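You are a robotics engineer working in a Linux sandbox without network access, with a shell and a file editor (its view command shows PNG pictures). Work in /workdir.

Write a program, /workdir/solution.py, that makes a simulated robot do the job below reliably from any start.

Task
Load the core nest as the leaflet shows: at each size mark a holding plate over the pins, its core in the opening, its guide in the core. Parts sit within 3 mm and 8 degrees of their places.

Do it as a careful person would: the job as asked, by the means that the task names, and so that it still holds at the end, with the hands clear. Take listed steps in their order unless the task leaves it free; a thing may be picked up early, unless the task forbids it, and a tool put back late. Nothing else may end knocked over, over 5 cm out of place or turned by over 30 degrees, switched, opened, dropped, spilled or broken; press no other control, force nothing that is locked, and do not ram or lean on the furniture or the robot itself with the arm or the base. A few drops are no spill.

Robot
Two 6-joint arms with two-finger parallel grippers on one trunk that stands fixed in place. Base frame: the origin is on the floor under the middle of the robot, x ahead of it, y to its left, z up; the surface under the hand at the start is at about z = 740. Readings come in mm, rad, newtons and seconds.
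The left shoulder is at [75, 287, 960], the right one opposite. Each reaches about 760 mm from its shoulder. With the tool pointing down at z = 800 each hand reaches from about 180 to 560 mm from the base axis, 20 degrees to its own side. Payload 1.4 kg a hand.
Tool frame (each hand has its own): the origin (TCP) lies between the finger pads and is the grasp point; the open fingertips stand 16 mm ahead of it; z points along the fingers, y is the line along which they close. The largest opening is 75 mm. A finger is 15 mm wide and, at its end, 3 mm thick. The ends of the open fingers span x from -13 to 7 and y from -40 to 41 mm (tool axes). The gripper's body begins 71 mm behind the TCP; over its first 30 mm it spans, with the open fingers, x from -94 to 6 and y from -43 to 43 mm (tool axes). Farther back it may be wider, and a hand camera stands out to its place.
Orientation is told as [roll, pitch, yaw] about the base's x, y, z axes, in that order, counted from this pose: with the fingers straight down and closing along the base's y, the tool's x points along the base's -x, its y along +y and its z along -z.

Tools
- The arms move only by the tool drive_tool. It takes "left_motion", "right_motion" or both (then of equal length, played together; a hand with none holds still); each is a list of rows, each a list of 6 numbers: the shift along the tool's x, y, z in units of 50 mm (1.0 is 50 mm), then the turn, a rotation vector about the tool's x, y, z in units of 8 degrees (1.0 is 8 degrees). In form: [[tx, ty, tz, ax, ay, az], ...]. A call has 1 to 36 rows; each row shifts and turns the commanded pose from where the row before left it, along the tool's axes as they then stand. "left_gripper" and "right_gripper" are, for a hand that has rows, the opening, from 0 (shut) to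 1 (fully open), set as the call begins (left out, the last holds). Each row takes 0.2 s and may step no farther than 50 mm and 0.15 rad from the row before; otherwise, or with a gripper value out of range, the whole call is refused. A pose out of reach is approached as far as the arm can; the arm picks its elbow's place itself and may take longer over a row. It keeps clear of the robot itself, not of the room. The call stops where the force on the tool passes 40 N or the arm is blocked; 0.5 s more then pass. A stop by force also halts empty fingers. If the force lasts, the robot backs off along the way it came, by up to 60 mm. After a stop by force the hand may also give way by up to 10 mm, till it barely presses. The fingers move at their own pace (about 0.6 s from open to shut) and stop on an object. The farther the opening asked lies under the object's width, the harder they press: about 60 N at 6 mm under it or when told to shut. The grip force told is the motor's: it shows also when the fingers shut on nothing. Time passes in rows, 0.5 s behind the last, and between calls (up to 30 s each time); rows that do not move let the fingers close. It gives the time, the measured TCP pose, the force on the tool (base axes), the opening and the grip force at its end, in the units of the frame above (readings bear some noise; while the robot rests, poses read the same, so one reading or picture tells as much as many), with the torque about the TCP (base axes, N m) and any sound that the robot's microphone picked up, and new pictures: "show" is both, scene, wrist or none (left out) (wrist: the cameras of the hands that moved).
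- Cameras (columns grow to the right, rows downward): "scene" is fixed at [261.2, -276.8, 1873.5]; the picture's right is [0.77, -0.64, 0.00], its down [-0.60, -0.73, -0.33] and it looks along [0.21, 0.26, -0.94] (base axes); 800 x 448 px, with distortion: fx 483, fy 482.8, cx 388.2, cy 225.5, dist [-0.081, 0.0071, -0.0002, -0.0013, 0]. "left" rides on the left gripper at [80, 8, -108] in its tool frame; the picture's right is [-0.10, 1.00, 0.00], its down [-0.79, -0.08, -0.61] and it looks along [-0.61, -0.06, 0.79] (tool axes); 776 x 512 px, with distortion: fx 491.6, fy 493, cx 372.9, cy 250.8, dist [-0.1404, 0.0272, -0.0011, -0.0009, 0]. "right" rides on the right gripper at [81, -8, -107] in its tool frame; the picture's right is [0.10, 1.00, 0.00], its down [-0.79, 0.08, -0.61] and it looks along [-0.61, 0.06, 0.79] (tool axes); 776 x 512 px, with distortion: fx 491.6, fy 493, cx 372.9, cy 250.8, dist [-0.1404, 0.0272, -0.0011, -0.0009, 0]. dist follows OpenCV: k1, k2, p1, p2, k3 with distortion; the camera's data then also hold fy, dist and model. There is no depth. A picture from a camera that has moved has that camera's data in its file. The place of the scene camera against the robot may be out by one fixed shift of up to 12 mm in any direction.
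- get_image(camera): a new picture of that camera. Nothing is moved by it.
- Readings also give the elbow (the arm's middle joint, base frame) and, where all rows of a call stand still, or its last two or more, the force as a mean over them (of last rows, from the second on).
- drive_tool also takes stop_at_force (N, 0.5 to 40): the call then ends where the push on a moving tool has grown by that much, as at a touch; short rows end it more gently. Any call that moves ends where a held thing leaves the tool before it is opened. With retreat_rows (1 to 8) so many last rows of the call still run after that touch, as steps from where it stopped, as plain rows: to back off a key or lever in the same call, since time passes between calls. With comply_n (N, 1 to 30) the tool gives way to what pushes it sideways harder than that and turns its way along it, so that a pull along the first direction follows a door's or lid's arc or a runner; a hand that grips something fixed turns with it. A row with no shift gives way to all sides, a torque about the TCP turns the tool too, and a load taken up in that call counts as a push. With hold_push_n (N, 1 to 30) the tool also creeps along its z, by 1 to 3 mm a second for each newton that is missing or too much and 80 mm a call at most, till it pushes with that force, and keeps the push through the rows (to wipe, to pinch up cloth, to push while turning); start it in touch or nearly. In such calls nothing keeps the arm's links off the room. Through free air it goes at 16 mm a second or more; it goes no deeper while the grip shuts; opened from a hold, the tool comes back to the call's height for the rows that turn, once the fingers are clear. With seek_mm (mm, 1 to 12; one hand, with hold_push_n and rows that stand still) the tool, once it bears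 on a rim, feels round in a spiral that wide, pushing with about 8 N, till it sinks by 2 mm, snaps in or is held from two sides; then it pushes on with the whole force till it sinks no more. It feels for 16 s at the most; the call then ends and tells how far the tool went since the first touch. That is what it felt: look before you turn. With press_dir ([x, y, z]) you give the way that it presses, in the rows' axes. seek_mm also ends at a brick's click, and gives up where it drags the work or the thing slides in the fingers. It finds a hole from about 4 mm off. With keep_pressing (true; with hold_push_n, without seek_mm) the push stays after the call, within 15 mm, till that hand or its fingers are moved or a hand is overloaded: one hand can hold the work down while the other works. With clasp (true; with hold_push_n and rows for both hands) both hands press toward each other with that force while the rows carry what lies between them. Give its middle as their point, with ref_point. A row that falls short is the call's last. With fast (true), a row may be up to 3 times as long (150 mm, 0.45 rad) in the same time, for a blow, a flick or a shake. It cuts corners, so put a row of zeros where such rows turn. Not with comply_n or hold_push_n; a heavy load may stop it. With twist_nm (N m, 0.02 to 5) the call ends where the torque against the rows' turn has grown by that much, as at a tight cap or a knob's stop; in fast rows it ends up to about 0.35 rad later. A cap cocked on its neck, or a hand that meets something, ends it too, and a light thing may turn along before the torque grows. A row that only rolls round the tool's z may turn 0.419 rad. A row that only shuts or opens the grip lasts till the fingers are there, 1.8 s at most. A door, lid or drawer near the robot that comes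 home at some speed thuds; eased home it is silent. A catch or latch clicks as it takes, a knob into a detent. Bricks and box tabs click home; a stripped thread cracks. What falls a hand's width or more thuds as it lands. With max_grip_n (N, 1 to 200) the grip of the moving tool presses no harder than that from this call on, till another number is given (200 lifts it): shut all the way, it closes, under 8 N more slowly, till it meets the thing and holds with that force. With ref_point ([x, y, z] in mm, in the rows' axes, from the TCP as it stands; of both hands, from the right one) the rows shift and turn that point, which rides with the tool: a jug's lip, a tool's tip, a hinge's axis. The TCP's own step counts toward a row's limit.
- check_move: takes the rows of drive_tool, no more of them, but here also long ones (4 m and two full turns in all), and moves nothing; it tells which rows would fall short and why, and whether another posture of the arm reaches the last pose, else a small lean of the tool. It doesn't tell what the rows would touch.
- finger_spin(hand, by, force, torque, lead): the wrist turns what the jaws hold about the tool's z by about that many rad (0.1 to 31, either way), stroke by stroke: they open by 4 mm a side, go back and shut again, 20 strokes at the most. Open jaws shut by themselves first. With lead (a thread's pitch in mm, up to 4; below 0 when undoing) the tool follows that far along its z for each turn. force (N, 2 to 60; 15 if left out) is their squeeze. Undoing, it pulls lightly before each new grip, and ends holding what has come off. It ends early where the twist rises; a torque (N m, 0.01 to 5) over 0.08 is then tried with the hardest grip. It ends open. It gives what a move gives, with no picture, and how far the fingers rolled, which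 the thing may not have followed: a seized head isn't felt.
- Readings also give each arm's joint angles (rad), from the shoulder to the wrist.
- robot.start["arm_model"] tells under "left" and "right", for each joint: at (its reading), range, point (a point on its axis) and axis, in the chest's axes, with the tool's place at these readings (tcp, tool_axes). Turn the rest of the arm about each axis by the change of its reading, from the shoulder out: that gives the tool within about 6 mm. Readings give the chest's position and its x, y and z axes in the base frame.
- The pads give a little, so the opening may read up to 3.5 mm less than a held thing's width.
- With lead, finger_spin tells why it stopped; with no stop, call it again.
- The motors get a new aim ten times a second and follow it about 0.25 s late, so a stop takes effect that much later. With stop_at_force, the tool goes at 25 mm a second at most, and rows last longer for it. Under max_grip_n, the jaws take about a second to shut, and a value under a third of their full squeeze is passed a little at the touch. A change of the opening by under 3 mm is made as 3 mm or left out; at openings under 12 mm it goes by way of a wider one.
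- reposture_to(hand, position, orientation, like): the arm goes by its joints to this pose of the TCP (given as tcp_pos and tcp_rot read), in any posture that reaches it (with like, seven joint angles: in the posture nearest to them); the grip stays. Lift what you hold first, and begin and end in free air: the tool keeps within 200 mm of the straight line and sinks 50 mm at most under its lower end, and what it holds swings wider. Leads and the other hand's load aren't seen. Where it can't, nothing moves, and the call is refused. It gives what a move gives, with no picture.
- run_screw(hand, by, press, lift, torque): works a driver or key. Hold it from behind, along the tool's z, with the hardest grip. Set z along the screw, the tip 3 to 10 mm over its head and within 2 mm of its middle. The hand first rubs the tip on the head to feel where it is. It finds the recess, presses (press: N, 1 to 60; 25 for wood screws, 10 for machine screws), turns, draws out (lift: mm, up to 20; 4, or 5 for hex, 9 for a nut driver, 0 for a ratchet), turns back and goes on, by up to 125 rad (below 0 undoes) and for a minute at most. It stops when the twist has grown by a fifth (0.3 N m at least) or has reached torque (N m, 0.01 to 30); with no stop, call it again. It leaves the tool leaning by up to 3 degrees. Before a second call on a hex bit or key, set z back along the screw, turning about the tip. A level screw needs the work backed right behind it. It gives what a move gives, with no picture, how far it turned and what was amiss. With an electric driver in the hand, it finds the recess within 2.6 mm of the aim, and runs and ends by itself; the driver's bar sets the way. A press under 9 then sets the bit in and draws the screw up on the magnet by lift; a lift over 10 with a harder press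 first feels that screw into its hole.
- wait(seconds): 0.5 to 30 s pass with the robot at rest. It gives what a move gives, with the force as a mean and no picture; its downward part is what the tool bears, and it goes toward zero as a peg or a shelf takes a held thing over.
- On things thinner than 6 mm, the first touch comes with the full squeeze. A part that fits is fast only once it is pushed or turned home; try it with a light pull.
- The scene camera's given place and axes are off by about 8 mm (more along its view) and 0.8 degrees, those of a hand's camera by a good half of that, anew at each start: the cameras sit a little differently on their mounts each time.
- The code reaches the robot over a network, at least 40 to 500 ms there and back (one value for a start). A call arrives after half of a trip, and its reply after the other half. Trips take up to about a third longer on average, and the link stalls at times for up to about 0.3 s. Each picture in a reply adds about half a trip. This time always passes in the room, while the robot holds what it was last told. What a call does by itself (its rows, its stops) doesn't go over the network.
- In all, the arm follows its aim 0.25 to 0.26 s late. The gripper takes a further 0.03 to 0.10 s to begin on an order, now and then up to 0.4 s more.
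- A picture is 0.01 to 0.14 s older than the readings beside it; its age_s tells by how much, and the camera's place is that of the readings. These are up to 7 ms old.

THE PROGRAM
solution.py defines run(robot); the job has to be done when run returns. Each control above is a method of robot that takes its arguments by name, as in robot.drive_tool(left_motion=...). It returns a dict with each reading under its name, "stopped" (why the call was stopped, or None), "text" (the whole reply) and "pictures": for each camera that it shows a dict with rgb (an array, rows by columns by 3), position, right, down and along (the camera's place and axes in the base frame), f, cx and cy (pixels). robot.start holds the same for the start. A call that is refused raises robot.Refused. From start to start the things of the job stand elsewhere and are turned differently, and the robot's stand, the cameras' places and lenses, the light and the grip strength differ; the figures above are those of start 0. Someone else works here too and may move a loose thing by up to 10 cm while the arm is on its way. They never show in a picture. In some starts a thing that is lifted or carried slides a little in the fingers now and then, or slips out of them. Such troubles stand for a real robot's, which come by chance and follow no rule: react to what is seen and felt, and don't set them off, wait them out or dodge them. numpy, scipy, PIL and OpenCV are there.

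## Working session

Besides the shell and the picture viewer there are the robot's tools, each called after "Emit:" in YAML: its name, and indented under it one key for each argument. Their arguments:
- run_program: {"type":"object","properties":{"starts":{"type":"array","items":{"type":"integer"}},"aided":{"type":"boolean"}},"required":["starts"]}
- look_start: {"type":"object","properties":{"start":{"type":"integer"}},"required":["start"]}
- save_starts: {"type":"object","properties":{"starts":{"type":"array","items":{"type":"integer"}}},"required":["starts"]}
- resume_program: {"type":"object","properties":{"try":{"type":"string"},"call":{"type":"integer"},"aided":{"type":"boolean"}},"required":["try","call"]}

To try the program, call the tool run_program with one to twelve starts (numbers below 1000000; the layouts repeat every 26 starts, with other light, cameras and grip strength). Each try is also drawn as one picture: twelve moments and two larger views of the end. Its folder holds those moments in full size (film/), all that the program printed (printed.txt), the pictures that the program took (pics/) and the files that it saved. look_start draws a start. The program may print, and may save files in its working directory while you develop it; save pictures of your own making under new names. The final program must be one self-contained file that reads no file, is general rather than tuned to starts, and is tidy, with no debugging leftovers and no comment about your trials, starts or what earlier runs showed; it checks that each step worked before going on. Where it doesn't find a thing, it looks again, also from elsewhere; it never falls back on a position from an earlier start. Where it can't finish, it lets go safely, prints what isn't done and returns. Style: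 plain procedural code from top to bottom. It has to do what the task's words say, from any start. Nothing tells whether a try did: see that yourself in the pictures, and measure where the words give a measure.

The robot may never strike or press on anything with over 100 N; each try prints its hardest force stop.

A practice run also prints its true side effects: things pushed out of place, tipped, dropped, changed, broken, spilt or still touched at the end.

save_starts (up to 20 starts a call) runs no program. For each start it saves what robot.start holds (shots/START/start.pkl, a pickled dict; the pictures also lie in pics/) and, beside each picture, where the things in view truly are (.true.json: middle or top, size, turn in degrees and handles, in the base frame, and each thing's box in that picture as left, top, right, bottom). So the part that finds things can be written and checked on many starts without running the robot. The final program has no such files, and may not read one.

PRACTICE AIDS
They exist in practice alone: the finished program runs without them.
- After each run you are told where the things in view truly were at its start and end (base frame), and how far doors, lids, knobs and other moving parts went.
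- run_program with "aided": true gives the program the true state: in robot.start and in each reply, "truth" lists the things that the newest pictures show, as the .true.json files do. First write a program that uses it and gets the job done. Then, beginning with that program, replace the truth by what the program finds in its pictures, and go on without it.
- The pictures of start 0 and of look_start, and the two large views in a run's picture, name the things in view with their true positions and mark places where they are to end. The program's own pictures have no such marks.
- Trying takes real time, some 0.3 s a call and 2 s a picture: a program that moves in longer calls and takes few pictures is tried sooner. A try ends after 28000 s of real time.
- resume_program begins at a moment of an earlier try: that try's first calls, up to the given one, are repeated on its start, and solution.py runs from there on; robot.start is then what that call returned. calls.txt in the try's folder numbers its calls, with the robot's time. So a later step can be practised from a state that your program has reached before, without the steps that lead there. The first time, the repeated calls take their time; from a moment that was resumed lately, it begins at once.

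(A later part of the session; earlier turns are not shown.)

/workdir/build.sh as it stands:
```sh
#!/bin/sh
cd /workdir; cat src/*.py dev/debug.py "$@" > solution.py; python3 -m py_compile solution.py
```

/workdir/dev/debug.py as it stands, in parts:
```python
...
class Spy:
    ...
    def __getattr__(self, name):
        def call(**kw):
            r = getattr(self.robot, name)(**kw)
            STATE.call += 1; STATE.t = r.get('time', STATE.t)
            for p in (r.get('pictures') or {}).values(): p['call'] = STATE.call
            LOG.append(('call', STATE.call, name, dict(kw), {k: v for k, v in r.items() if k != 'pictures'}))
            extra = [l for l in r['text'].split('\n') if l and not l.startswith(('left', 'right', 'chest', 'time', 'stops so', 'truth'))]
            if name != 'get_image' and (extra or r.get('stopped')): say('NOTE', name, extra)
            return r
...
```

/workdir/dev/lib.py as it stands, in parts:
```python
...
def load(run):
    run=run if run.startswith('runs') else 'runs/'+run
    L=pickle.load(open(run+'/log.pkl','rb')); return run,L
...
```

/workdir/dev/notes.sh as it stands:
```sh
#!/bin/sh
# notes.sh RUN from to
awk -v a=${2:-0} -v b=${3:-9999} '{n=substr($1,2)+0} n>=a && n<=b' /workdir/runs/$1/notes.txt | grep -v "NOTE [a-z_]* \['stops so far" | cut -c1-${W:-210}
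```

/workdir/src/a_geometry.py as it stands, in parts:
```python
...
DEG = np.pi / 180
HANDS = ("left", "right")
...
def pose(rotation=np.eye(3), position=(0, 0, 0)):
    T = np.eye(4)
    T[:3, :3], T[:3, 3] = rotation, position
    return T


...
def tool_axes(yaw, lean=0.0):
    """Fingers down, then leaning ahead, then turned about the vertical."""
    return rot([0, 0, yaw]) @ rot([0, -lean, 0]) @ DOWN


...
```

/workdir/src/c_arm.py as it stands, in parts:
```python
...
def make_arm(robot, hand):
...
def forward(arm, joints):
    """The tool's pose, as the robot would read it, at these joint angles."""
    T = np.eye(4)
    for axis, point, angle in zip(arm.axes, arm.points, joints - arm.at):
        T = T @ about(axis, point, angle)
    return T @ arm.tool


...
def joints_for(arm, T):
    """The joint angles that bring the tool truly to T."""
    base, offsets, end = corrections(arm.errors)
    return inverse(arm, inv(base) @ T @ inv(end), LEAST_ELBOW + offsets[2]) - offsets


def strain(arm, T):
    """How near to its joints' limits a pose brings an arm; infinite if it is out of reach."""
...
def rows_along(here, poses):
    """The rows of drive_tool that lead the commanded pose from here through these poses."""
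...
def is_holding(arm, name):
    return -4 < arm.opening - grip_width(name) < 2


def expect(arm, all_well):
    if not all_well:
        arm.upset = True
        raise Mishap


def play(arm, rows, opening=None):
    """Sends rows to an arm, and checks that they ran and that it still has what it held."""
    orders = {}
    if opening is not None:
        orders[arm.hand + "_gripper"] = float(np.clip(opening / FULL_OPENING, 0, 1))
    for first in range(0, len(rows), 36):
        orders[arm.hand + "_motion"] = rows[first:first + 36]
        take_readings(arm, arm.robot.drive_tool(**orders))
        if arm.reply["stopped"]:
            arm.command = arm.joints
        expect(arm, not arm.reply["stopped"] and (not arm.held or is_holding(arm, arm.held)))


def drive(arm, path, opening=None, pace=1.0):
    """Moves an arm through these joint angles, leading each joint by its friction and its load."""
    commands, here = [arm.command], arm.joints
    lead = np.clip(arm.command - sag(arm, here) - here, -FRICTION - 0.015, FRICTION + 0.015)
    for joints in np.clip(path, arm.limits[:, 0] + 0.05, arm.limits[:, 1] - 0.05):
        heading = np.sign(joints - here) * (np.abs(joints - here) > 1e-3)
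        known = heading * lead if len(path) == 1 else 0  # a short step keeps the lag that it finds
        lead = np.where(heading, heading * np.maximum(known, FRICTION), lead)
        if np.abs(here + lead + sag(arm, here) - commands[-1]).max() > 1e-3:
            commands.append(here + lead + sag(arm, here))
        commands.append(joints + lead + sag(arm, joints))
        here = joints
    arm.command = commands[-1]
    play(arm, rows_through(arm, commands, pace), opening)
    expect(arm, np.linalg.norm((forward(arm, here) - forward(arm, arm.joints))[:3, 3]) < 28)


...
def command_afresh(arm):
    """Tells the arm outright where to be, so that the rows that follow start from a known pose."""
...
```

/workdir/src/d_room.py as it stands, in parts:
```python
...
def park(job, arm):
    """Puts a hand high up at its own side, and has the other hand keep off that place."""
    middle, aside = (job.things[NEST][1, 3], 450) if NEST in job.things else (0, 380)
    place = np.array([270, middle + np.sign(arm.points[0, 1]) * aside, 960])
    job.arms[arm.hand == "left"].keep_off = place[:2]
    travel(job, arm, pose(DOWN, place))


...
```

View /workdir/tmp/a.png

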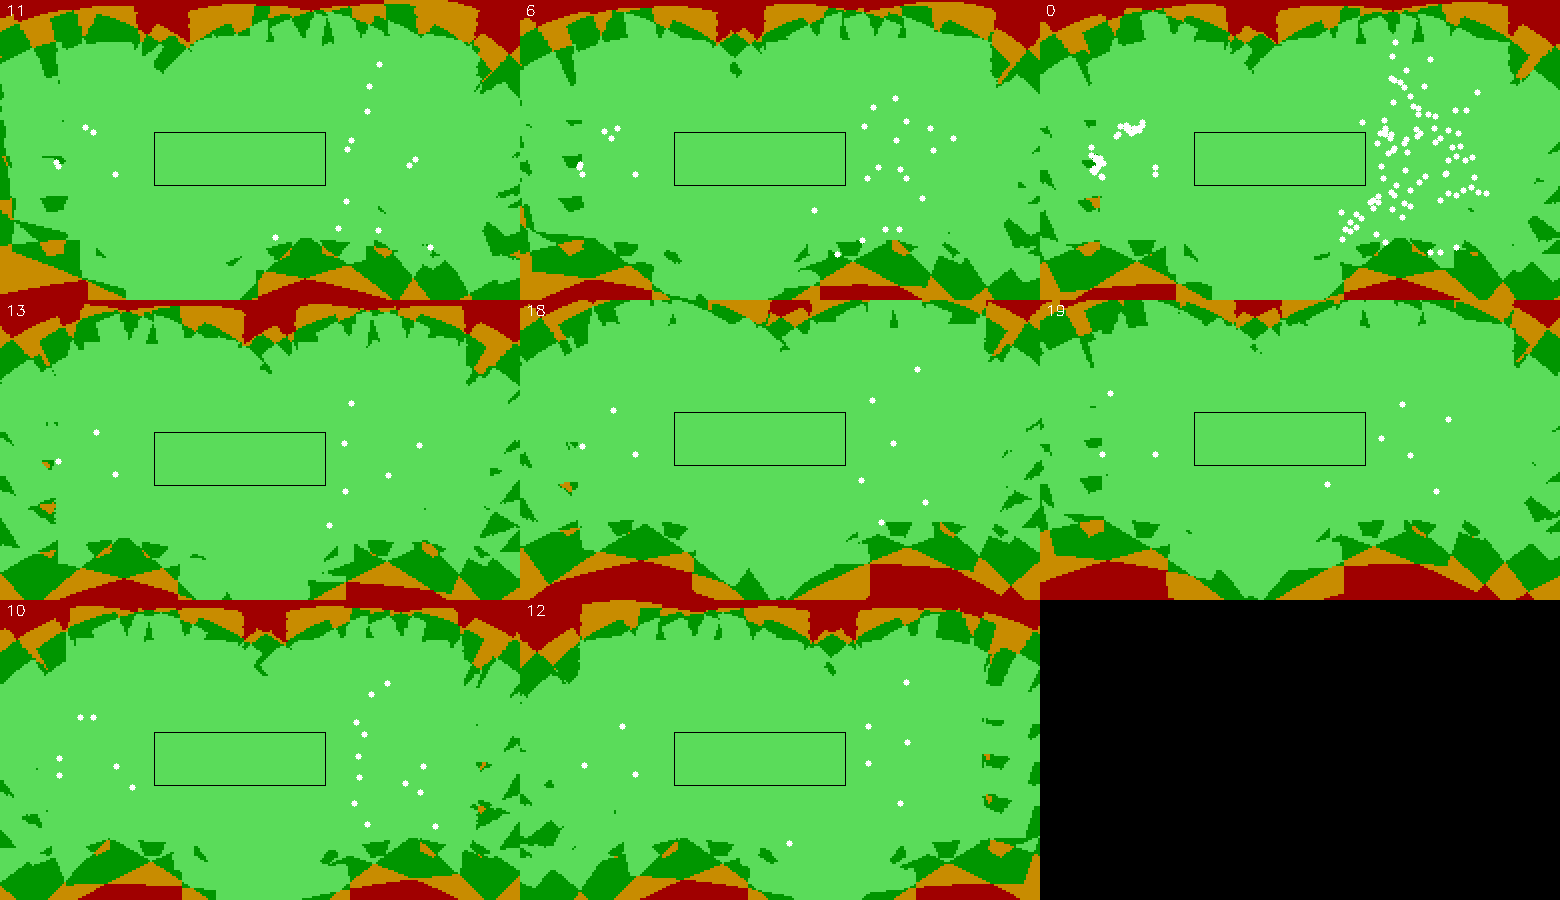

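```bash
cd /workdir && W=230 dev/notes.sh 021_start43 240 300; echo; W=230 dev/notes.sh 021_start48 240 285; cat > tmp/c1.py <<'EOF'
exec(open('/workdir/dev/lib.py').read())
run,L=load(sys.argv[1]); a,b=map(int,sys.argv[2:4])
for l in L:
    if l[0]=='call' and a<=l[1]<=b and l[2]!='get_image':
        r=l[4]; h='right' if 'right_motion' in l[3] or l[3].get('hand')=='right' else 'left'
        print(l[1],l[2],len(l[3].get(h+'_motion',[])),'t%.0f'%r['time'],r[h+'_tcp_pos'],r[h+'_tcp_rot'],r[h+'_joint angles'],r[h+'_wrist_force'],r['stopped'])
EOF
python3 tmp/c1.py 021_start43 252 268; python3 tmp/c1.py 021_start48 258 272; python3 -c "
import pickle; s=pickle.load(open('/workdir/shots/0/start.pkl','rb')); print(s['arm_model']['right'])"
```

```text
[241 457s]   picked 49.7 [-1.2  0.   0.2] [-0.4  0.   0.1] q 0.82/76
[243 468s] ! DROP ('core', 1) laid [ 263.8 -315.6  769. ] yaw 0.8 tilt 90.0
[244 469s] lost ('core', 1) [ 263.8 -315.6  769. ] yaw 0.8 tilt 90.0
[248 476s] not at seat ('core', 1) [ 5.2 -7.2 -0.5] tilt 0.7 q 0.28/39 q 0.80/50
[248 476s]   candidate ('core', 1) [ 265.8 -317.2  765.8] yaw -0.2 tilt 90.8 q 0.82/142
[250 489s] spotted ('core', 1) [ 266.  -316.1  765.5] yaw 0.2 tilt 90.4 q 0.81/152
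[250 489s] PLAN ('core', 1) None 1.8s
[250 489s] PLAN ('core', 1) ('right', 48, False, array([361.7, -10.4])) 2.1s
[252 498s]   seen [ 263.9 -317.1  767.1] yaw 0.3 tilt 90.2 q 0.77/95
[254 500s]   seen [ 263.3 -316.2  766.8] yaw 3.1 tilt 91.4 q 0.70/94
[259 507s]   picked 50.0 [-1.3 -0.1  2.2] [-0.6 -0.8 -2. ] q 0.70/77
[261 511s] ! mishap right ('core', 1) 50.0 None [ 185.3 -317.3  862.6]
[264 516s] ! mishap right ('core', 1) 49.7 None [ 175.1 -369.4  872.6]
[267 522s] ! mishap right ('core', 1) 49.7 None [ 131.2 -362.9  892.3]
[270 526s] ! mishap right ('core', 1) 49.7 None [ 128.2 -364.1  958.3]
[273 530s] ! mishap right ('core', 1) 49.7 None [ 118.5 -369.3  960.5]
[276 534s] ! mishap right ('core', 1) 49.7 None [ 116.7 -370.5  961.8]
[279 537s] ! mishap right ('core', 1) 49.7 None [ 115.7 -371.4  962.4]
[282 540s] ! mishap right ('core', 1) 49.7 None [ 115.5 -371.8  963.1]
[285 544s] ! mishap right ('core', 1) 49.7 None [ 111.6 -375.4  965.7]
[289 556s] HELD SHIFTED [-0.8  0.5  0.1] [-2.1 -3.3 -0.2] q 0.80/135
[295 564s] PLAN ('core', 1) ('right', 16, True, array([501.7, -12.2])) 0.1s

[241 635s]   picked 49.7 [-0.7 -0.   0.9] [-0.2  0.4 -0.5] q 0.73/75
[243 647s] ! DROP ('core', 1) laid [ 297.5 -415.1  770.9] yaw 45.4 tilt 90.4
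[244 648s] lost ('core', 1) [ 297.5 -415.1  770.9] yaw 45.4 tilt 90.4
[248 657s] not at seat ('core', 1) [0. 0. 0.] tilt 0.0 q 0.00/0 q 0.00/0
[248 657s]   candidate ('core', 1) [ 298.8 -416.1  766.4] yaw 45.4 tilt 91.1 q 0.76/152
[250 670s] spotted ('core', 1) [ 299.4 -415.1  765.7] yaw 45.0 tilt 91.0 q 0.86/154
[250 670s] PLAN ('core', 1) None 1.7s
[250 670s] PLAN ('core', 1) ('right', 48, False, array([317.6,  60.7])) 1.7s
[252 679s]   seen [ 296.4 -415.8  767.4] yaw 47.9 tilt 94.2 q 0.73/95
[254 681s]   seen [ 296.4 -417.8  769.1] yaw 41.7 tilt 98.6 q 0.69/105
[263 697s] HELD NOT SEEN q 0.46/46
[263 697s]   picked 50.1 [15.4  0.   3.2] [ 0.6 -1.4 -1.6] q 0.46/46
[265 704s] ! mishap right ('core', 1) 50.1 None [ 205.5 -398.2  866.1]
[267 712s] NOTE drive_tool ['stopped in row 25 (right hand): the force on the tool passed its limit at 47 N (the readings are from after the stop); the commanded pose is now the measured one']
[267 712s] ! mishap right ('core', 1) 49.8 stopped in row 25 (right hand): the force on the tool passed its limit at 47 N (the readings are from after the stop); the commanded pose is now the measured one [ 237.7 -140.1  790.4]
[270 721s] HELD SHIFTED [-2.1  0.1 -3.8] [-0.6 -8.1 -1.4] q 0.92/130
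[276 731s] PLAN ('core', 1) ('left', 0, False, array([317.6,  60.7])) 1.2s
253 drive_tool 5 t500 [296.2, -330.0, 806.3] [0.009, 0.712, -0.008] [-0.086, 0.93, 0.0, 1.559, 1.363, 1.613, -0.058] [0.1, 0.0, 1.6] None
255 drive_tool 5 t501 [296.5, -331.7, 796.7] [0.089, 0.733, 0.035] [-0.108, 0.979, 0.0, 1.531, 1.37, 1.58, -0.106] [-4.7, 1.0, 0.9] None
256 drive_tool 6 t503 [295.1, -331.0, 765.5] [0.086, 0.737, 0.026] [-0.11, 1.061, 0.0, 1.52, 1.3, 1.576, -0.099] [-2.6, 0.5, 1.0] None
257 drive_tool 3 t505 [295.5, -330.6, 765.6] [0.087, 0.738, 0.021] [-0.11, 1.063, 0.0, 1.517, 1.304, 1.573, -0.098] [-2.4, 0.8, 2.9] None
258 drive_tool 7 t507 [293.4, -329.5, 790.2] [0.091, 0.744, 0.023] [-0.11, 0.997, 0.0, 1.538, 1.354, 1.569, -0.098] [2.4, -0.2, -4.9] None
260 drive_tool 36 t509 [292.6, -330.0, 835.1] [0.094, 0.742, 0.026] [-0.11, 0.883, 0.0, 1.543, 1.463, 1.569, -0.101] [1.7, 0.1, -3.8] None
261 drive_tool 10 t511 [187.6, -331.5, 854.4] [0.096, 0.745, 0.023] [-0.162, 0.541, 0.0, 2.098, 1.251, 1.599, -0.134] [1.3, 0.2, -3.8] None
262 drive_tool 36 t514 [180.9, -395.7, 864.2] [-0.087, 0.848, -0.11] [-0.342, 0.62, 0.0, 2.009, 1.333, 1.831, -0.159] [6.9, 5.3, -3.4] None
263 drive_tool 36 t515 [182.5, -381.6, 860.9] [-0.063, 0.768, 0.22] [-0.148, 0.494, 0.0, 2.15, 1.213, 1.883, -0.276] [11.6, -0.8, 2.4] None
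264 drive_tool 5 t516 [177.6, -384.9, 864.3] [-0.106, 0.648, 0.173] [-0.176, 0.356, 0.0, 2.229, 1.143, 1.881, -0.291] [24.1, 4.8, 12.5] None
265 drive_tool 36 t518 [176.0, -432.0, 886.1] [-0.309, 0.7, -0.115] [-0.361, 0.407, 0.0, 2.107, 1.248, 2.032, -0.211] [11.4, 4.9, -4.1] None
266 drive_tool 36 t520 [163.8, -367.2, 883.0] [-0.08, 0.7, 0.394] [-0.003, 0.265, 0.0, 2.306, 1.206, 1.901, -0.319] [0.5, -2.9, 0.5] None
267 drive_tool 5 t522 [133.1, -378.3, 883.8] [-0.063, 0.674, 0.396] [-0.077, 0.134, 0.0, 2.438, 1.161, 1.918, -0.389] [5.2, 2.5, 4.7] None
268 reposture_to 0 t523 [131.7, -378.3, 885.5] [-0.06, 0.682, 0.403] [-0.077, 0.134, 0.0, 2.438, 1.171, 1.922, -0.391] [-1.9, 0.6, -3.4] None
258 drive_tool 6 t690 [306.0, -377.3, 780.6] [-0.051, 0.888, 0.763] [0.105, 1.016, 0.0, 1.672, 1.201, 2.11, -0.466] [1.9, 0.1, 7.3] None
259 drive_tool 6 t692 [306.0, -378.1, 780.5] [-0.044, 0.89, 0.768] [0.101, 1.018, 0.0, 1.67, 1.203, 2.112, -0.471] [-1.7, -0.2, 9.5] None
260 drive_tool 6 t694 [306.2, -377.7, 780.6] [-0.042, 0.892, 0.771] [0.103, 1.018, 0.0, 1.669, 1.204, 2.11, -0.471] [1.0, 0.2, 7.5] None
261 drive_tool 3 t695 [305.6, -377.7, 780.0] [-0.033, 0.892, 0.779] [0.103, 1.018, 0.0, 1.672, 1.203, 2.11, -0.475] [3.3, 1.4, 7.2] None
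262 drive_tool 7 t697 [302.4, -376.7, 804.5] [-0.044, 0.894, 0.755] [0.103, 0.946, 0.0, 1.695, 1.258, 2.103, -0.457] [1.5, 1.4, -5.2] None
264 drive_tool 36 t701 [299.8, -376.8, 887.4] [-0.051, 0.883, 0.747] [0.101, 0.721, 0.0, 1.702, 1.464, 2.1, -0.459] [1.5, 0.7, -4.0] None
265 drive_tool 17 t704 [194.4, -376.5, 859.6] [0.153, 0.669, 0.817] [0.023, 0.37, 0.0, 2.257, 1.121, 1.908, -0.635] [1.7, 0.9, -4.0] None
266 drive_tool 36 t707 [227.3, -473.4, 956.5] [-0.124, 1.061, 0.684] [-0.185, 0.443, 0.0, 1.984, 1.478, 2.405, -0.588] [-3.9, 0.7, -2.9] None
267 drive_tool 32 t712 [239.6, -113.4, 787.6] [-0.009, 0.052, 0.972] [0.836, 0.436, 0.0, 2.135, 0.62, 1.587, -0.136] [0.8, -0.4, 4.6] stopped in row 25 (right hand): the force on the tool passed its limit at 47 N (the readings are from after the stop); the commanded pose is now the measured one
268 reposture_to 0 t713 [239.6, -113.8, 788.0] [-0.009, 0.052, 0.974] [0.836, 0.436, 0.0, 2.135, 0.623, 1.587, -0.136] [1.3, 0.4, -3.3] None
269 drive_tool 32 t721 [317.0, 167.3, 794.6] [-0.068, -0.845, 1.171] [1.072, 0.73, 0.0, 1.82, -0.255, 1.564, -0.066] [-0.5, -0.9, -1.1] None
271 drive_tool 15 t725 [322.0, 178.2, 777.2] [-0.046, -0.733, 1.129] [1.075, 0.836, 0.0, 1.621, -0.049, 1.58, -0.04] [-2.1, -3.7, 0.6] None
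272 drive_tool 3 t726 [321.5, 178.3, 777.4] [-0.044, -0.731, 1.131] [1.075, 0.834, 0.0, 1.621, -0.047, 1.578, -0.04] [-0.1, -1.5, -1.1] None
{'at': [-0.72763, 0.07069, 0.0, 1.55491, 1.50186, 1.58197, -0.72414], 'range': [[-2.58309, 3.01942], [-1.53589, 2.05949], [0.0, 0.0], [0.03491, 3.05433], [-1.53589, 1.53589], [0.03491, 3.10669], [-2.05949, 2.05949]], 'point': [[60.0, -300.0, -40.9], [75.0, -313.3, 0.0], [75.0, -313.3, 0.0], [88.9, -325.7, 263.3], [274.0, -490.6, 309.8], [304.2, -517.6, 236.4], [274.9, -491.9, 200.6]], 'axis': [[0.0, 0.0, 1.0], [0.6651, 0.7467, 0.0], [0.0, 0.0, 0.0], [0.6651, 0.7467, 0.0], [0.6651, 0.7467, 0.0], [-0.7466, 0.6651, -0.0142], [0.0032, -0.0178, -0.9998]], 'slides': [False, False, False, False, False, False, False], 'tcp': [231.3, -494.1, 69.4], 'tool_axes': [[-1.0, 0.0036, -0.0032], [0.0037, 0.9998, -0.0178], [0.0032, -0.0178, -0.9998]]}
```

```bash
cd /workdir && cat > tmp/c2.py <<'EOF'
exec(open('/workdir/dev/lib.py').read())
run,L=load(sys.argv[1])
for l in L:
    if l[0]=='call' and l[1] in map(int,sys.argv[2:]):
        print(l[1],[x for x in l[4]['text'].split('\n') if not x.startswith(('left_','right_','chest'))], [k for k in l[4] if not k.startswith(('left_','right_','chest'))])
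        print(np.array(l[3].get('right_motion'))[:14].round(2).tolist())
EOF
python3 tmp/c2.py 021_start43 260 261 262;  python3 tmp/c2.py 021_start48 264 265 266 267; cat > tmp/c3.py <<'EOF'
exec(open('/workdir/dev/lib.py').read())
import collections,re
C=collections.Counter()
for r in sorted(glob.glob('runs/019_*')+glob.glob('runs/021_*')):
    run,L=load(r)
    for l in L:
        if l[0]=='call':
            for x in l[4]['text'].split('\n'):
                if x and not x.startswith(('left_','right_','chest','time','truth')): C[re.sub(r'[-\d.]+','N',x)[:200]]+=1
for k,v in C.most_common(): print(v,k)
EOF
python3 tmp/c3.py
```

```text
260 ['time: 508.7', 'right hand out of reach, approached as far as the arm can: row 6 (row 6: joint 4 at its end (1 is at the shoulder); short by 8.0 mm and 0.0 rad)', "right joints allow a turn about the tool's z of: [1.745, -1.571]"] ['stopped', 'text', 'time', 'right hand out of reach, approached as far as the arm can', "right joints allow a turn about the tool's z of", 'truth']
[[0.02, 0.0, 0.03, -0.0, 0.05, 0.0], [0.19, 0.02, -0.17, 0.0, -0.0, 0.0], [0.19, 0.02, -0.17, 0.0, -0.0, 0.0], [-0.04, -0.0, -0.04, 0.01, -0.07, -0.0], [0.19, 0.02, -0.18, -0.0, -0.0, -0.0], [0.19, 0.02, -0.18, -0.0, -0.0, -0.0], [0.04, 0.0, -0.15, 0.02, -0.24, -0.0], [0.0, 0.0, -0.15, 0.03, -0.27, -0.0], [-0.01, -0.0, -0.16, 0.03, -0.28, -0.0], [-0.02, -0.0, -0.17, 0.03, -0.29, -0.0], [-0.01, 0.01, 0.05, 0.07, 0.01, 0.02], [-0.18, 0.16, 0.04, 0.24, -0.46, -0.13], [-0.18, 0.17, 0.04, 0.22, -0.46, -0.14], [-0.18, 0.18, 0.03, 0.2, -0.47, -0.14]]
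261 ['time: 511.1', "right hand out of reach, approached as far as the arm can: row 9 (row 9: the arm would meet the robot's body; short by 4.0 mm and 0.0 rad)", "right joints allow a turn about the tool's z of: [2.269, -1.92]"] ['stopped', 'text', 'time', 'right hand out of reach, approached as far as the arm can', "right joints allow a turn about the tool's z of", 'truth']
[[0.22, -0.02, 0.18, 0.0, 0.0, -0.0], [0.22, -0.02, 0.18, 0.0, 0.0, 0.0], [0.22, -0.02, 0.18, 0.0, 0.0, -0.0], [0.22, -0.02, 0.18, 0.0, 0.0, -0.0], [0.22, -0.02, 0.18, 0.0, 0.0, -0.0], [0.22, -0.02, 0.18, 0.0, 0.0, -0.0], [0.22, -0.02, 0.18, 0.0, 0.0, -0.0], [0.12, -0.01, 0.1, 0.0, 0.0, -0.0], [0.07, -0.0, 0.05, 0.0, 0.0, 0.0], [0.03, -0.0, 0.02, 0.0, 0.0, 0.0]]
262 ['time: 513.5', 'right hand out of reach, approached as far as the arm can: row 5 (row 5: joint 4 at its end (1 is at the shoulder); short by 4.0 mm and 0.017 rad)', "right joints allow a turn about the tool's z of: [0.175, -0.698]"] ['stopped', 'text', 'time', 'right hand out of reach, approached as far as the arm can', "right joints allow a turn about the tool's z of", 'truth']
[[0.22, -0.35, -0.0, 0.26, 0.45, 0.01], [0.22, -0.34, -0.01, 0.24, 0.46, 0.03], [0.23, -0.33, -0.01, 0.23, 0.46, 0.04], [0.23, -0.32, -0.02, 0.21, 0.47, 0.05], [0.24, -0.31, -0.02, 0.19, 0.47, 0.06], [0.24, -0.3, -0.03, 0.17, 0.48, 0.08], [0.24, -0.28, -0.03, 0.15, 0.48, 0.09], [0.25, -0.27, -0.04, 0.13, 0.49, 0.1], [0.25, -0.26, -0.04, 0.11, 0.49, 0.1], [0.26, -0.25, -0.05, 0.08, 0.49, 0.11], [0.26, -0.23, -0.05, 0.06, 0.49, 0.12], [0.26, -0.22, -0.06, 0.04, 0.49, 0.12], [0.27, -0.21, -0.06, 0.02, 0.49, 0.12], [0.27, -0.2, -0.06, -0.0, 0.5, 0.13]]
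264 ['time: 700.6', 'right hand out of reach, approached as far as the arm can: row 9 (row 9: joint 4 at its end (1 is at the shoulder); short by 11.0 mm and 0.035 rad)', "right joints allow a turn about the tool's z of: [0.175, -1.222]"] ['stopped', 'text', 'time', 'right hand out of reach, approached as far as the arm can', "right joints allow a turn about the tool's z of", 'truth']
[[0.02, 0.02, 0.02, -0.02, 0.04, -0.03], [0.22, 0.0, -0.16, 0.0, -0.0, 0.0], [0.22, 0.0, -0.16, 0.0, -0.0, 0.0], [0.22, 0.0, -0.16, 0.0, -0.0, 0.0], [-0.02, -0.04, -0.04, 0.03, -0.05, 0.04], [0.22, 0.0, -0.16, 0.0, -0.0, 0.0], [0.22, 0.0, -0.16, 0.0, -0.0, 0.0], [0.22, 0.0, -0.16, 0.0, -0.0, 0.0], [0.11, -0.04, -0.14, 0.09, -0.16, 0.11], [0.06, -0.07, -0.14, 0.13, -0.24, 0.16], [0.04, -0.08, -0.14, 0.13, -0.25, 0.17], [-0.02, 0.01, 0.02, 0.08, 0.03, 0.01], [-0.26, 0.1, -0.07, 0.15, -0.42, 0.15], [-0.27, 0.11, -0.07, 0.14, -0.43, 0.13]]
265 ['time: 704.1', "right hand out of reach, approached as far as the arm can: row 14 (row 14: the arm would meet the robot's body; short by 9.0 mm and 0.0 rad)", "right joints allow a turn about the tool's z of: [2.793, -1.396]"] ['stopped', 'text', 'time', 'right hand out of reach, approached as far as the arm can', "right joints allow a turn about the tool's z of", 'truth']
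[[-0.3, 0.3, -0.03, -0.23, -0.46, -0.09], [-0.3, 0.3, -0.03, -0.24, -0.46, -0.09], [-0.3, 0.31, -0.03, -0.26, -0.45, -0.09], [-0.3, 0.32, -0.02, -0.27, -0.45, -0.09], [0.2, 0.02, 0.13, -0.03, 0.19, 0.02], [0.2, 0.01, 0.16, -0.0, 0.0, 0.0], [0.2, 0.01, 0.16, 0.0, 0.0, 0.0], [0.2, 0.01, 0.16, -0.0, 0.0, 0.0], [0.2, 0.01, 0.16, -0.0, 0.0, 0.0], [0.2, 0.01, 0.16, 0.0, 0.0, -0.0], [0.2, 0.02, 0.16, -0.0, 0.0, 0.0], [0.2, 0.01, 0.16, -0.0, 0.0, 0.0], [0.2, 0.02, 0.16, -0.0, 0.0, 0.0], [0.2, 0.01, 0.16, -0.0, 0.0, 0.0]]
266 ['time: 706.9', 'right hand out of reach, approached as far as the arm can: row 7 (row 7: joint 4 at its end (1 is at the shoulder); short by 23.0 mm and 0.07 rad)', "right joints allow a turn about the tool's z of: [0.349, -0.524]"] ['stopped', 'text', 'time', 'right hand out of reach, approached as far as the arm can', "right joints allow a turn about the tool's z of", 'truth']
[[0.33, -0.34, -0.13, 0.25, 0.48, 0.08], [0.34, -0.32, -0.12, 0.23, 0.48, 0.08], [0.35, -0.31, -0.12, 0.21, 0.48, 0.08], [0.36, -0.3, -0.12, 0.19, 0.49, 0.09], [0.36, -0.28, -0.11, 0.17, 0.49, 0.09], [0.37, -0.26, -0.11, 0.14, 0.5, 0.09], [0.38, -0.25, -0.11, 0.12, 0.5, 0.09], [0.38, -0.23, -0.1, 0.1, 0.5, 0.09], [0.39, -0.22, -0.1, 0.07, 0.5, 0.09], [0.39, -0.2, -0.1, 0.05, 0.5, 0.08], [0.4, -0.18, -0.09, 0.02, 0.5, 0.08], [0.4, -0.16, -0.09, -0.0, 0.5, 0.08], [0.4, -0.14, -0.08, -0.03, 0.5, 0.07], [0.4, -0.13, -0.08, -0.05, 0.5, 0.06]]
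267 ['time: 712.4', "right joints allow a turn about the tool's z of: [2.269, -0.873]", 'stops so far: 1, the hardest at 47 N', 'stopped in row 25 (right hand): the force on the tool passed its limit at 47 N (the readings are from after the stop); the commanded pose is now the measured one'] ['stopped', 'text', 'time', "right joints allow a turn about the tool's z of", 'stops so far', 'stopped in row 25 (right hand)', 'truth']
[[-0.43, 0.02, -0.06, 0.21, -0.43, 0.01], [-0.44, 0.04, -0.06, 0.19, -0.44, -0.0], [-0.44, 0.06, -0.05, 0.16, -0.45, -0.02], [-0.45, 0.08, -0.04, 0.14, -0.46, -0.02], [-0.46, 0.1, -0.04, 0.11, -0.47, -0.03], [-0.46, 0.13, -0.03, 0.08, -0.47, -0.04], [-0.46, 0.15, -0.02, 0.06, -0.48, -0.04], [-0.46, 0.18, -0.02, 0.03, -0.48, -0.05], [-0.46, 0.2, -0.01, 0.01, -0.48, -0.05], [-0.46, 0.22, -0.0, -0.02, -0.49, -0.05], [-0.46, 0.25, 0.0, -0.05, -0.49, -0.06], [-0.45, 0.27, 0.01, -0.07, -0.49, -0.06], [-0.45, 0.29, 0.02, -0.1, -0.48, -0.06], [-0.44, 0.32, 0.02, -0.12, -0.48, -0.05]]
4648 right joints allow a turn about the tool's z of: [N, N]
2940 left joints allow a turn about the tool's z of: [N, N]
2884 taken
103 stops so far: N, the hardest at N N
12 right hand out of reach, approached as far as the arm can: row N (row N: joint N at its end (N is at the shoulder); short by N mm and N rad)
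10 right hand out of reach, approached as far as the arm can: row N (row N: the arm would meet the robot's body; short by N mm and N rad)
9 stopped in row N (right hand): the held thing left the tool; the commanded pose is now the measured one
5 stopped in row N (left hand): the held thing left the tool; the commanded pose is now the measured one
2 heard: thud
1 stopped in row N (right hand): the force on the tool passed its limit at N N (the readings are from after the stop); the commanded pose is now the measured one
```

```bash
cd /workdir && export OMP_NUM_THREADS=1; python3 - <<'EOF'
def sub(f,a,b):
    s=open(f).read(); assert s.count(a)==1,(f,a,s.count(a)); open(f,'w').write(s.replace(a,b))
sub('src/c_arm.py','''        if arm.reply["stopped"]:
            arm.command = arm.joints
        expect(arm, not arm.reply["stopped"] and (not arm.held or is_holding(arm, arm.held)))
''','''        stopped = arm.reply["stopped"] or "out of reach" in arm.reply["text"]
        if stopped:
            arm.command = arm.joints
        expect(arm, not stopped and (not arm.held or is_holding(arm, arm.held)))
''')
sub('src/c_arm.py','''    arm.command = commands[-1]
    play(''','''    commands[1:] = np.clip(commands[1:], arm.limits[:, 0] + 0.03, arm.limits[:, 1] - 0.03)
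    arm.command = commands[-1]
    play(''')
sub('dev/debug.py',"('left', 'right', 'chest', 'time', 'stops so', 'truth')","('left_', 'right_', 'left joints', 'right joints', 'chest', 'time', 'stops so', 'truth')")
EOF
cat > dev/x10.py <<'EOF'
# probes the robot's body with check_move
def run(robot):
    job = SimpleNamespace(arms=[make_arm(robot, hand) for hand in HANDS], working=None, things={})
    for arm in job.arms: command_afresh(arm); park(job, arm); arm.keep_off = np.full(2, np.inf)
    rng = np.random.default_rng(int(robot.start['pictures']['left']['rgb'].sum())); out = []
    for arm in job.arms:
        side = np.sign(arm.points[0, 1]); here = forward(arm, arm.command); n = 0
        while n < 250:
            P = np.array([rng.uniform(140, 290), side * rng.uniform(-150, 600), rng.uniform(760, 1000)]); toward = P - arm.points[0]
            T = pose(tool_axes(np.arctan2(toward[1], toward[0]) + rng.uniform(-70, 70) * DEG, rng.uniform(-40, 45) * DEG), P)
            if not np.isfinite(strain(arm, T)): continue
            q = joints_for(arm, T); far = q.copy(); far[1:4] = (0.6, 1.3, 0.7)
            Q = list(np.linspace(arm.command, far, 5)[1:]) + list(np.linspace(far, q, 9)[1:])
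            r = robot.check_move(**{arm.hand + '_motion': rows_along(here, [forward(arm, j) for j in Q])}); n += 1
            out.append((arm.hand, [forward(arm, j) for j in Q], Q, r['text']))
            if n < 4: print(r['text'])
    pickle.dump(out, open('probe.pkl', 'wb'))
EOF
./build.sh dev/x10.py
```

```text
(no output)
```

Emit:
run_program:
  starts: [0,12,6]
  aided: true

```text
start 0: the program ran to its end; ended at 49 s after 504 calls; force stops 0; side effects: none; picture: runs/022_start0/film.png
truly, at the start (base frame, mm): small bore holding plate middle [464.0, 283.0, 773.0], turned -78.0 degrees; small square core middle [518.0, -347.0, 753.0], turned 23.0 degrees; small bore guide middle [510.0, -468.0, 762.0], turned -125.0 degrees; medium bore holding plate middle [531.0, 443.0, 773.0], turned -110.0 degrees; medium square core middle [598.0, -288.0, 753.0], turned 8.0 degrees; medium bore guide middle [398.0, -262.0, 762.0], turned -110.0 degrees; large bore holding plate middle [586.0, 316.0, 773.0], turned -74.0 degrees; large square core middle [794.0, -316.0, 753.0], turned 25.0 degrees; large bore guide middle [392.0, -339.0, 762.0], turned -56.0 degrees; coil keeper middle [505.0, -665.0, 749.0], turned -90.0 degrees
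truly, at the end (base frame, mm): small bore holding plate middle [464.0, 283.0, 773.0], turned -78.0 degrees; small square core middle [518.0, -347.0, 753.0], turned 23.0 degrees; small bore guide middle [510.0, -468.0, 762.0], turned -125.0 degrees; medium bore holding plate middle [531.0, 443.0, 773.0], turned -110.0 degrees; medium square core middle [598.0, -288.0, 753.0], turned 8.0 degrees; medium bore guide middle [398.0, -262.0, 762.0], turned -110.0 degrees; large bore holding plate middle [586.0, 316.0, 773.0], turned -74.0 degrees; large square core middle [794.0, -316.0, 753.0], turned 25.0 degrees; large bore guide middle [392.0, -339.0, 762.0], turned -56.0 degrees; coil keeper middle [505.0, -665.0, 749.0], turned -90.0 degrees
every row is in reach
every row is in reach
left hand would fall short: row 12 (row 12: the arm would meet the robot's body; short by 40.0 mm and 0.105 rad; no clear posture reaches the last pose from here)
right hand would fall short: row 12 (row 12: the arm would meet the robot's body; short by 8.0 mm and 0.0 rad; no clear posture reaches the last pose from here; it does with the tool turned by [0.14, 0.209, 0.017] rad about the base axes)
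every row is in reach
every row is in reach

start 12: the program ran to its end; ended at 34 s after 504 calls; force stops 0; side effects: none; picture: runs/022_start12/film.png
truly, at the start (base frame, mm): small bore holding plate middle [464.0, 483.0, 773.0], turned -78.0 degrees; small square core middle [492.0, -98.0, 753.0], turned 52.0 degrees; small bore guide middle [392.0, -179.0, 762.0], turned 38.0 degrees; medium bore holding plate middle [486.0, 611.0, 773.0], turned -92.0 degrees; medium square core middle [585.0, -98.0, 753.0], turned -93.0 degrees; medium bore guide middle [291.0, 98.0, 762.0], turned -100.0 degrees; large bore holding plate middle [585.0, 517.0, 773.0], turned -60.0 degrees; large square core middle [695.0, -195.0, 753.0], turned 20.0 degrees; large bore guide middle [544.0, -197.0, 762.0], turned 165.0 degrees; coil keeper middle [505.0, -465.0, 749.0], turned -90.0 degrees; blue coil middle [505.0, -565.0, 750.0], turned 16.0 degrees; red coil middle [490.0, -650.0, 750.0], turned -30.0 degrees; red coil middle [605.0, -470.0, 750.0], turned 16.0 degrees; yellow coil middle [595.0, -550.0, 750.0], turned 39.0 degrees; yellow coil middle [585.0, -635.0, 750.0], turned -30.0 degrees
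truly, at the end (base frame, mm): small bore holding plate middle [464.0, 483.0, 773.0], turned -78.0 degrees; small square core middle [492.0, -98.0, 753.0], turned 52.0 degrees; small bore guide middle [392.0, -179.0, 762.0], turned 38.0 degrees; medium bore holding plate middle [486.0, 611.0, 773.0], turned -92.0 degrees; medium square core middle [585.0, -98.0, 753.0], turned -93.0 degrees; medium bore guide middle [291.0, 98.0, 762.0], turned -100.0 degrees; large bore holding plate middle [585.0, 517.0, 773.0], turned -60.0 degrees; large square core middle [695.0, -195.0, 753.0], turned 20.0 degrees; large bore guide middle [544.0, -197.0, 762.0], turned 165.0 degrees; coil keeper middle [505.0, -465.0, 749.0], turned -90.0 degrees; blue coil middle [505.0, -565.0, 750.0], turned 16.0 degrees; red coil middle [605.0, -470.0, 750.0], turned 16.0 degrees; red coil middle [490.0, -650.0, 750.0], turned -30.0 degrees; yellow coil middle [595.0, -550.0, 750.0], turned 39.0 degrees
left hand would fall short: row 9, 10, 11, 12 (row 9: the arm would meet the robot's body; short by 36.0 mm and 0.087 rad; no clear posture reaches the last pose from here)
every row is in reach
left hand would fall short: row 12 (row 12: the arm would meet the robot's body; short by 9.0 mm and 0.0 rad; no clear posture reaches the last pose from here; it does with the tool turned by [-0.087, 0.227, -0.105] rad about the base axes)
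every row is in reach
every row is in reach
every row is in reach

start 6: the program ran to its end; ended at 50 s after 504 calls; force stops 0; side effects: none; picture: runs/022_start6/film.png
truly, at the start (base frame, mm): small bore holding plate middle [464.0, 233.0, 773.0], turned -78.0 degrees; small square core middle [524.0, -511.0, 753.0], turned 155.0 degrees; small bore guide middle [326.0, -392.0, 762.0], turned 166.0 degrees; medium bore holding plate middle [481.0, 373.0, 773.0], turned -125.0 degrees; medium square core middle [550.0, -420.0, 753.0], turned 168.0 degrees; medium bore guide middle [263.0, -272.0, 762.0], turned 151.0 degrees; large bore holding plate middle [553.0, 293.0, 773.0], turned -34.0 degrees; large square core middle [654.0, -417.0, 753.0], turned -45.0 degrees; large bore guide middle [476.0, -429.0, 762.0], turned -63.0 degrees
truly, at the end (base frame, mm): small bore holding plate middle [464.0, 233.0, 773.0], turned -78.0 degrees; small square core middle [524.0, -511.0, 753.0], turned 155.0 degrees; small bore guide middle [326.0, -392.0, 762.0], turned 166.0 degrees; medium bore holding plate middle [481.0, 373.0, 773.0], turned -125.0 degrees; medium square core middle [550.0, -420.0, 753.0], turned 168.0 degrees; medium bore guide middle [263.0, -272.0, 762.0], turned 151.0 degrees; large bore holding plate middle [553.0, 293.0, 773.0], turned -34.0 degrees; large square core middle [654.0, -417.0, 753.0], turned -45.0 degrees; large bore guide middle [476.0, -429.0, 762.0], turned -63.0 degrees
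every row is in reach
every row is in reach
every row is in reach
right hand would fall short: row 12 (row 12: the arm would meet the robot's body; short by 28.0 mm and 0.035 rad; no clear posture reaches the last pose from here; it does with the tool turned by [-0.262, 0.017, 0.0] rad about the base axes)
every row is in reach
every row is in reach
```

```bash
cd /workdir; ls; wc -l src/*.py dev/*.py; cat build.sh; ls runs | tail -30
```

```text
__pycache__
build.sh
dev
old
pics
runs
shots
solution.py
src
start0
tmp
   342 src/a_geometry.py
   224 src/b_vision.py
   230 src/c_arm.py
   196 src/d_room.py
   189 src/e_find.py
   127 src/f_plan.py
   132 src/g_skills.py
    98 src/h_job.py
    48 dev/base.py
     8 dev/calls.py
   125 dev/debug.py
    34 dev/e1.py
    29 dev/e2.py
    43 dev/e3.py
    22 dev/lag.py
    37 dev/lib.py
    10 dev/mont.py
     9 dev/show.py
    85 dev/vis.py
    33 dev/x1.py
    17 dev/x10.py
    25 dev/x2.py
    13 dev/x3.py
    58 dev/x4.py
    12 dev/x5.py
    52 dev/x6.py
    16 dev/x7.py
    35 dev/x8.py
    28 dev/x9.py
  2277 total
#!/bin/sh
cd /workdir; cat src/*.py dev/debug.py "$@" > solution.py; python3 -m py_compile solution.py
019_start3
019_start8
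019_start9
020_start26
020_start27
020_start28
020_start29
020_start30
020_start31
020_start33
020_start36
020_start39
020_start40
020_start43
020_start46
021_start30
021_start31
021_start32
021_start33
021_start37
021_start39
021_start40
021_start41
021_start43
021_start46
021_start47
021_start48
022_start0
022_start12
022_start6
```

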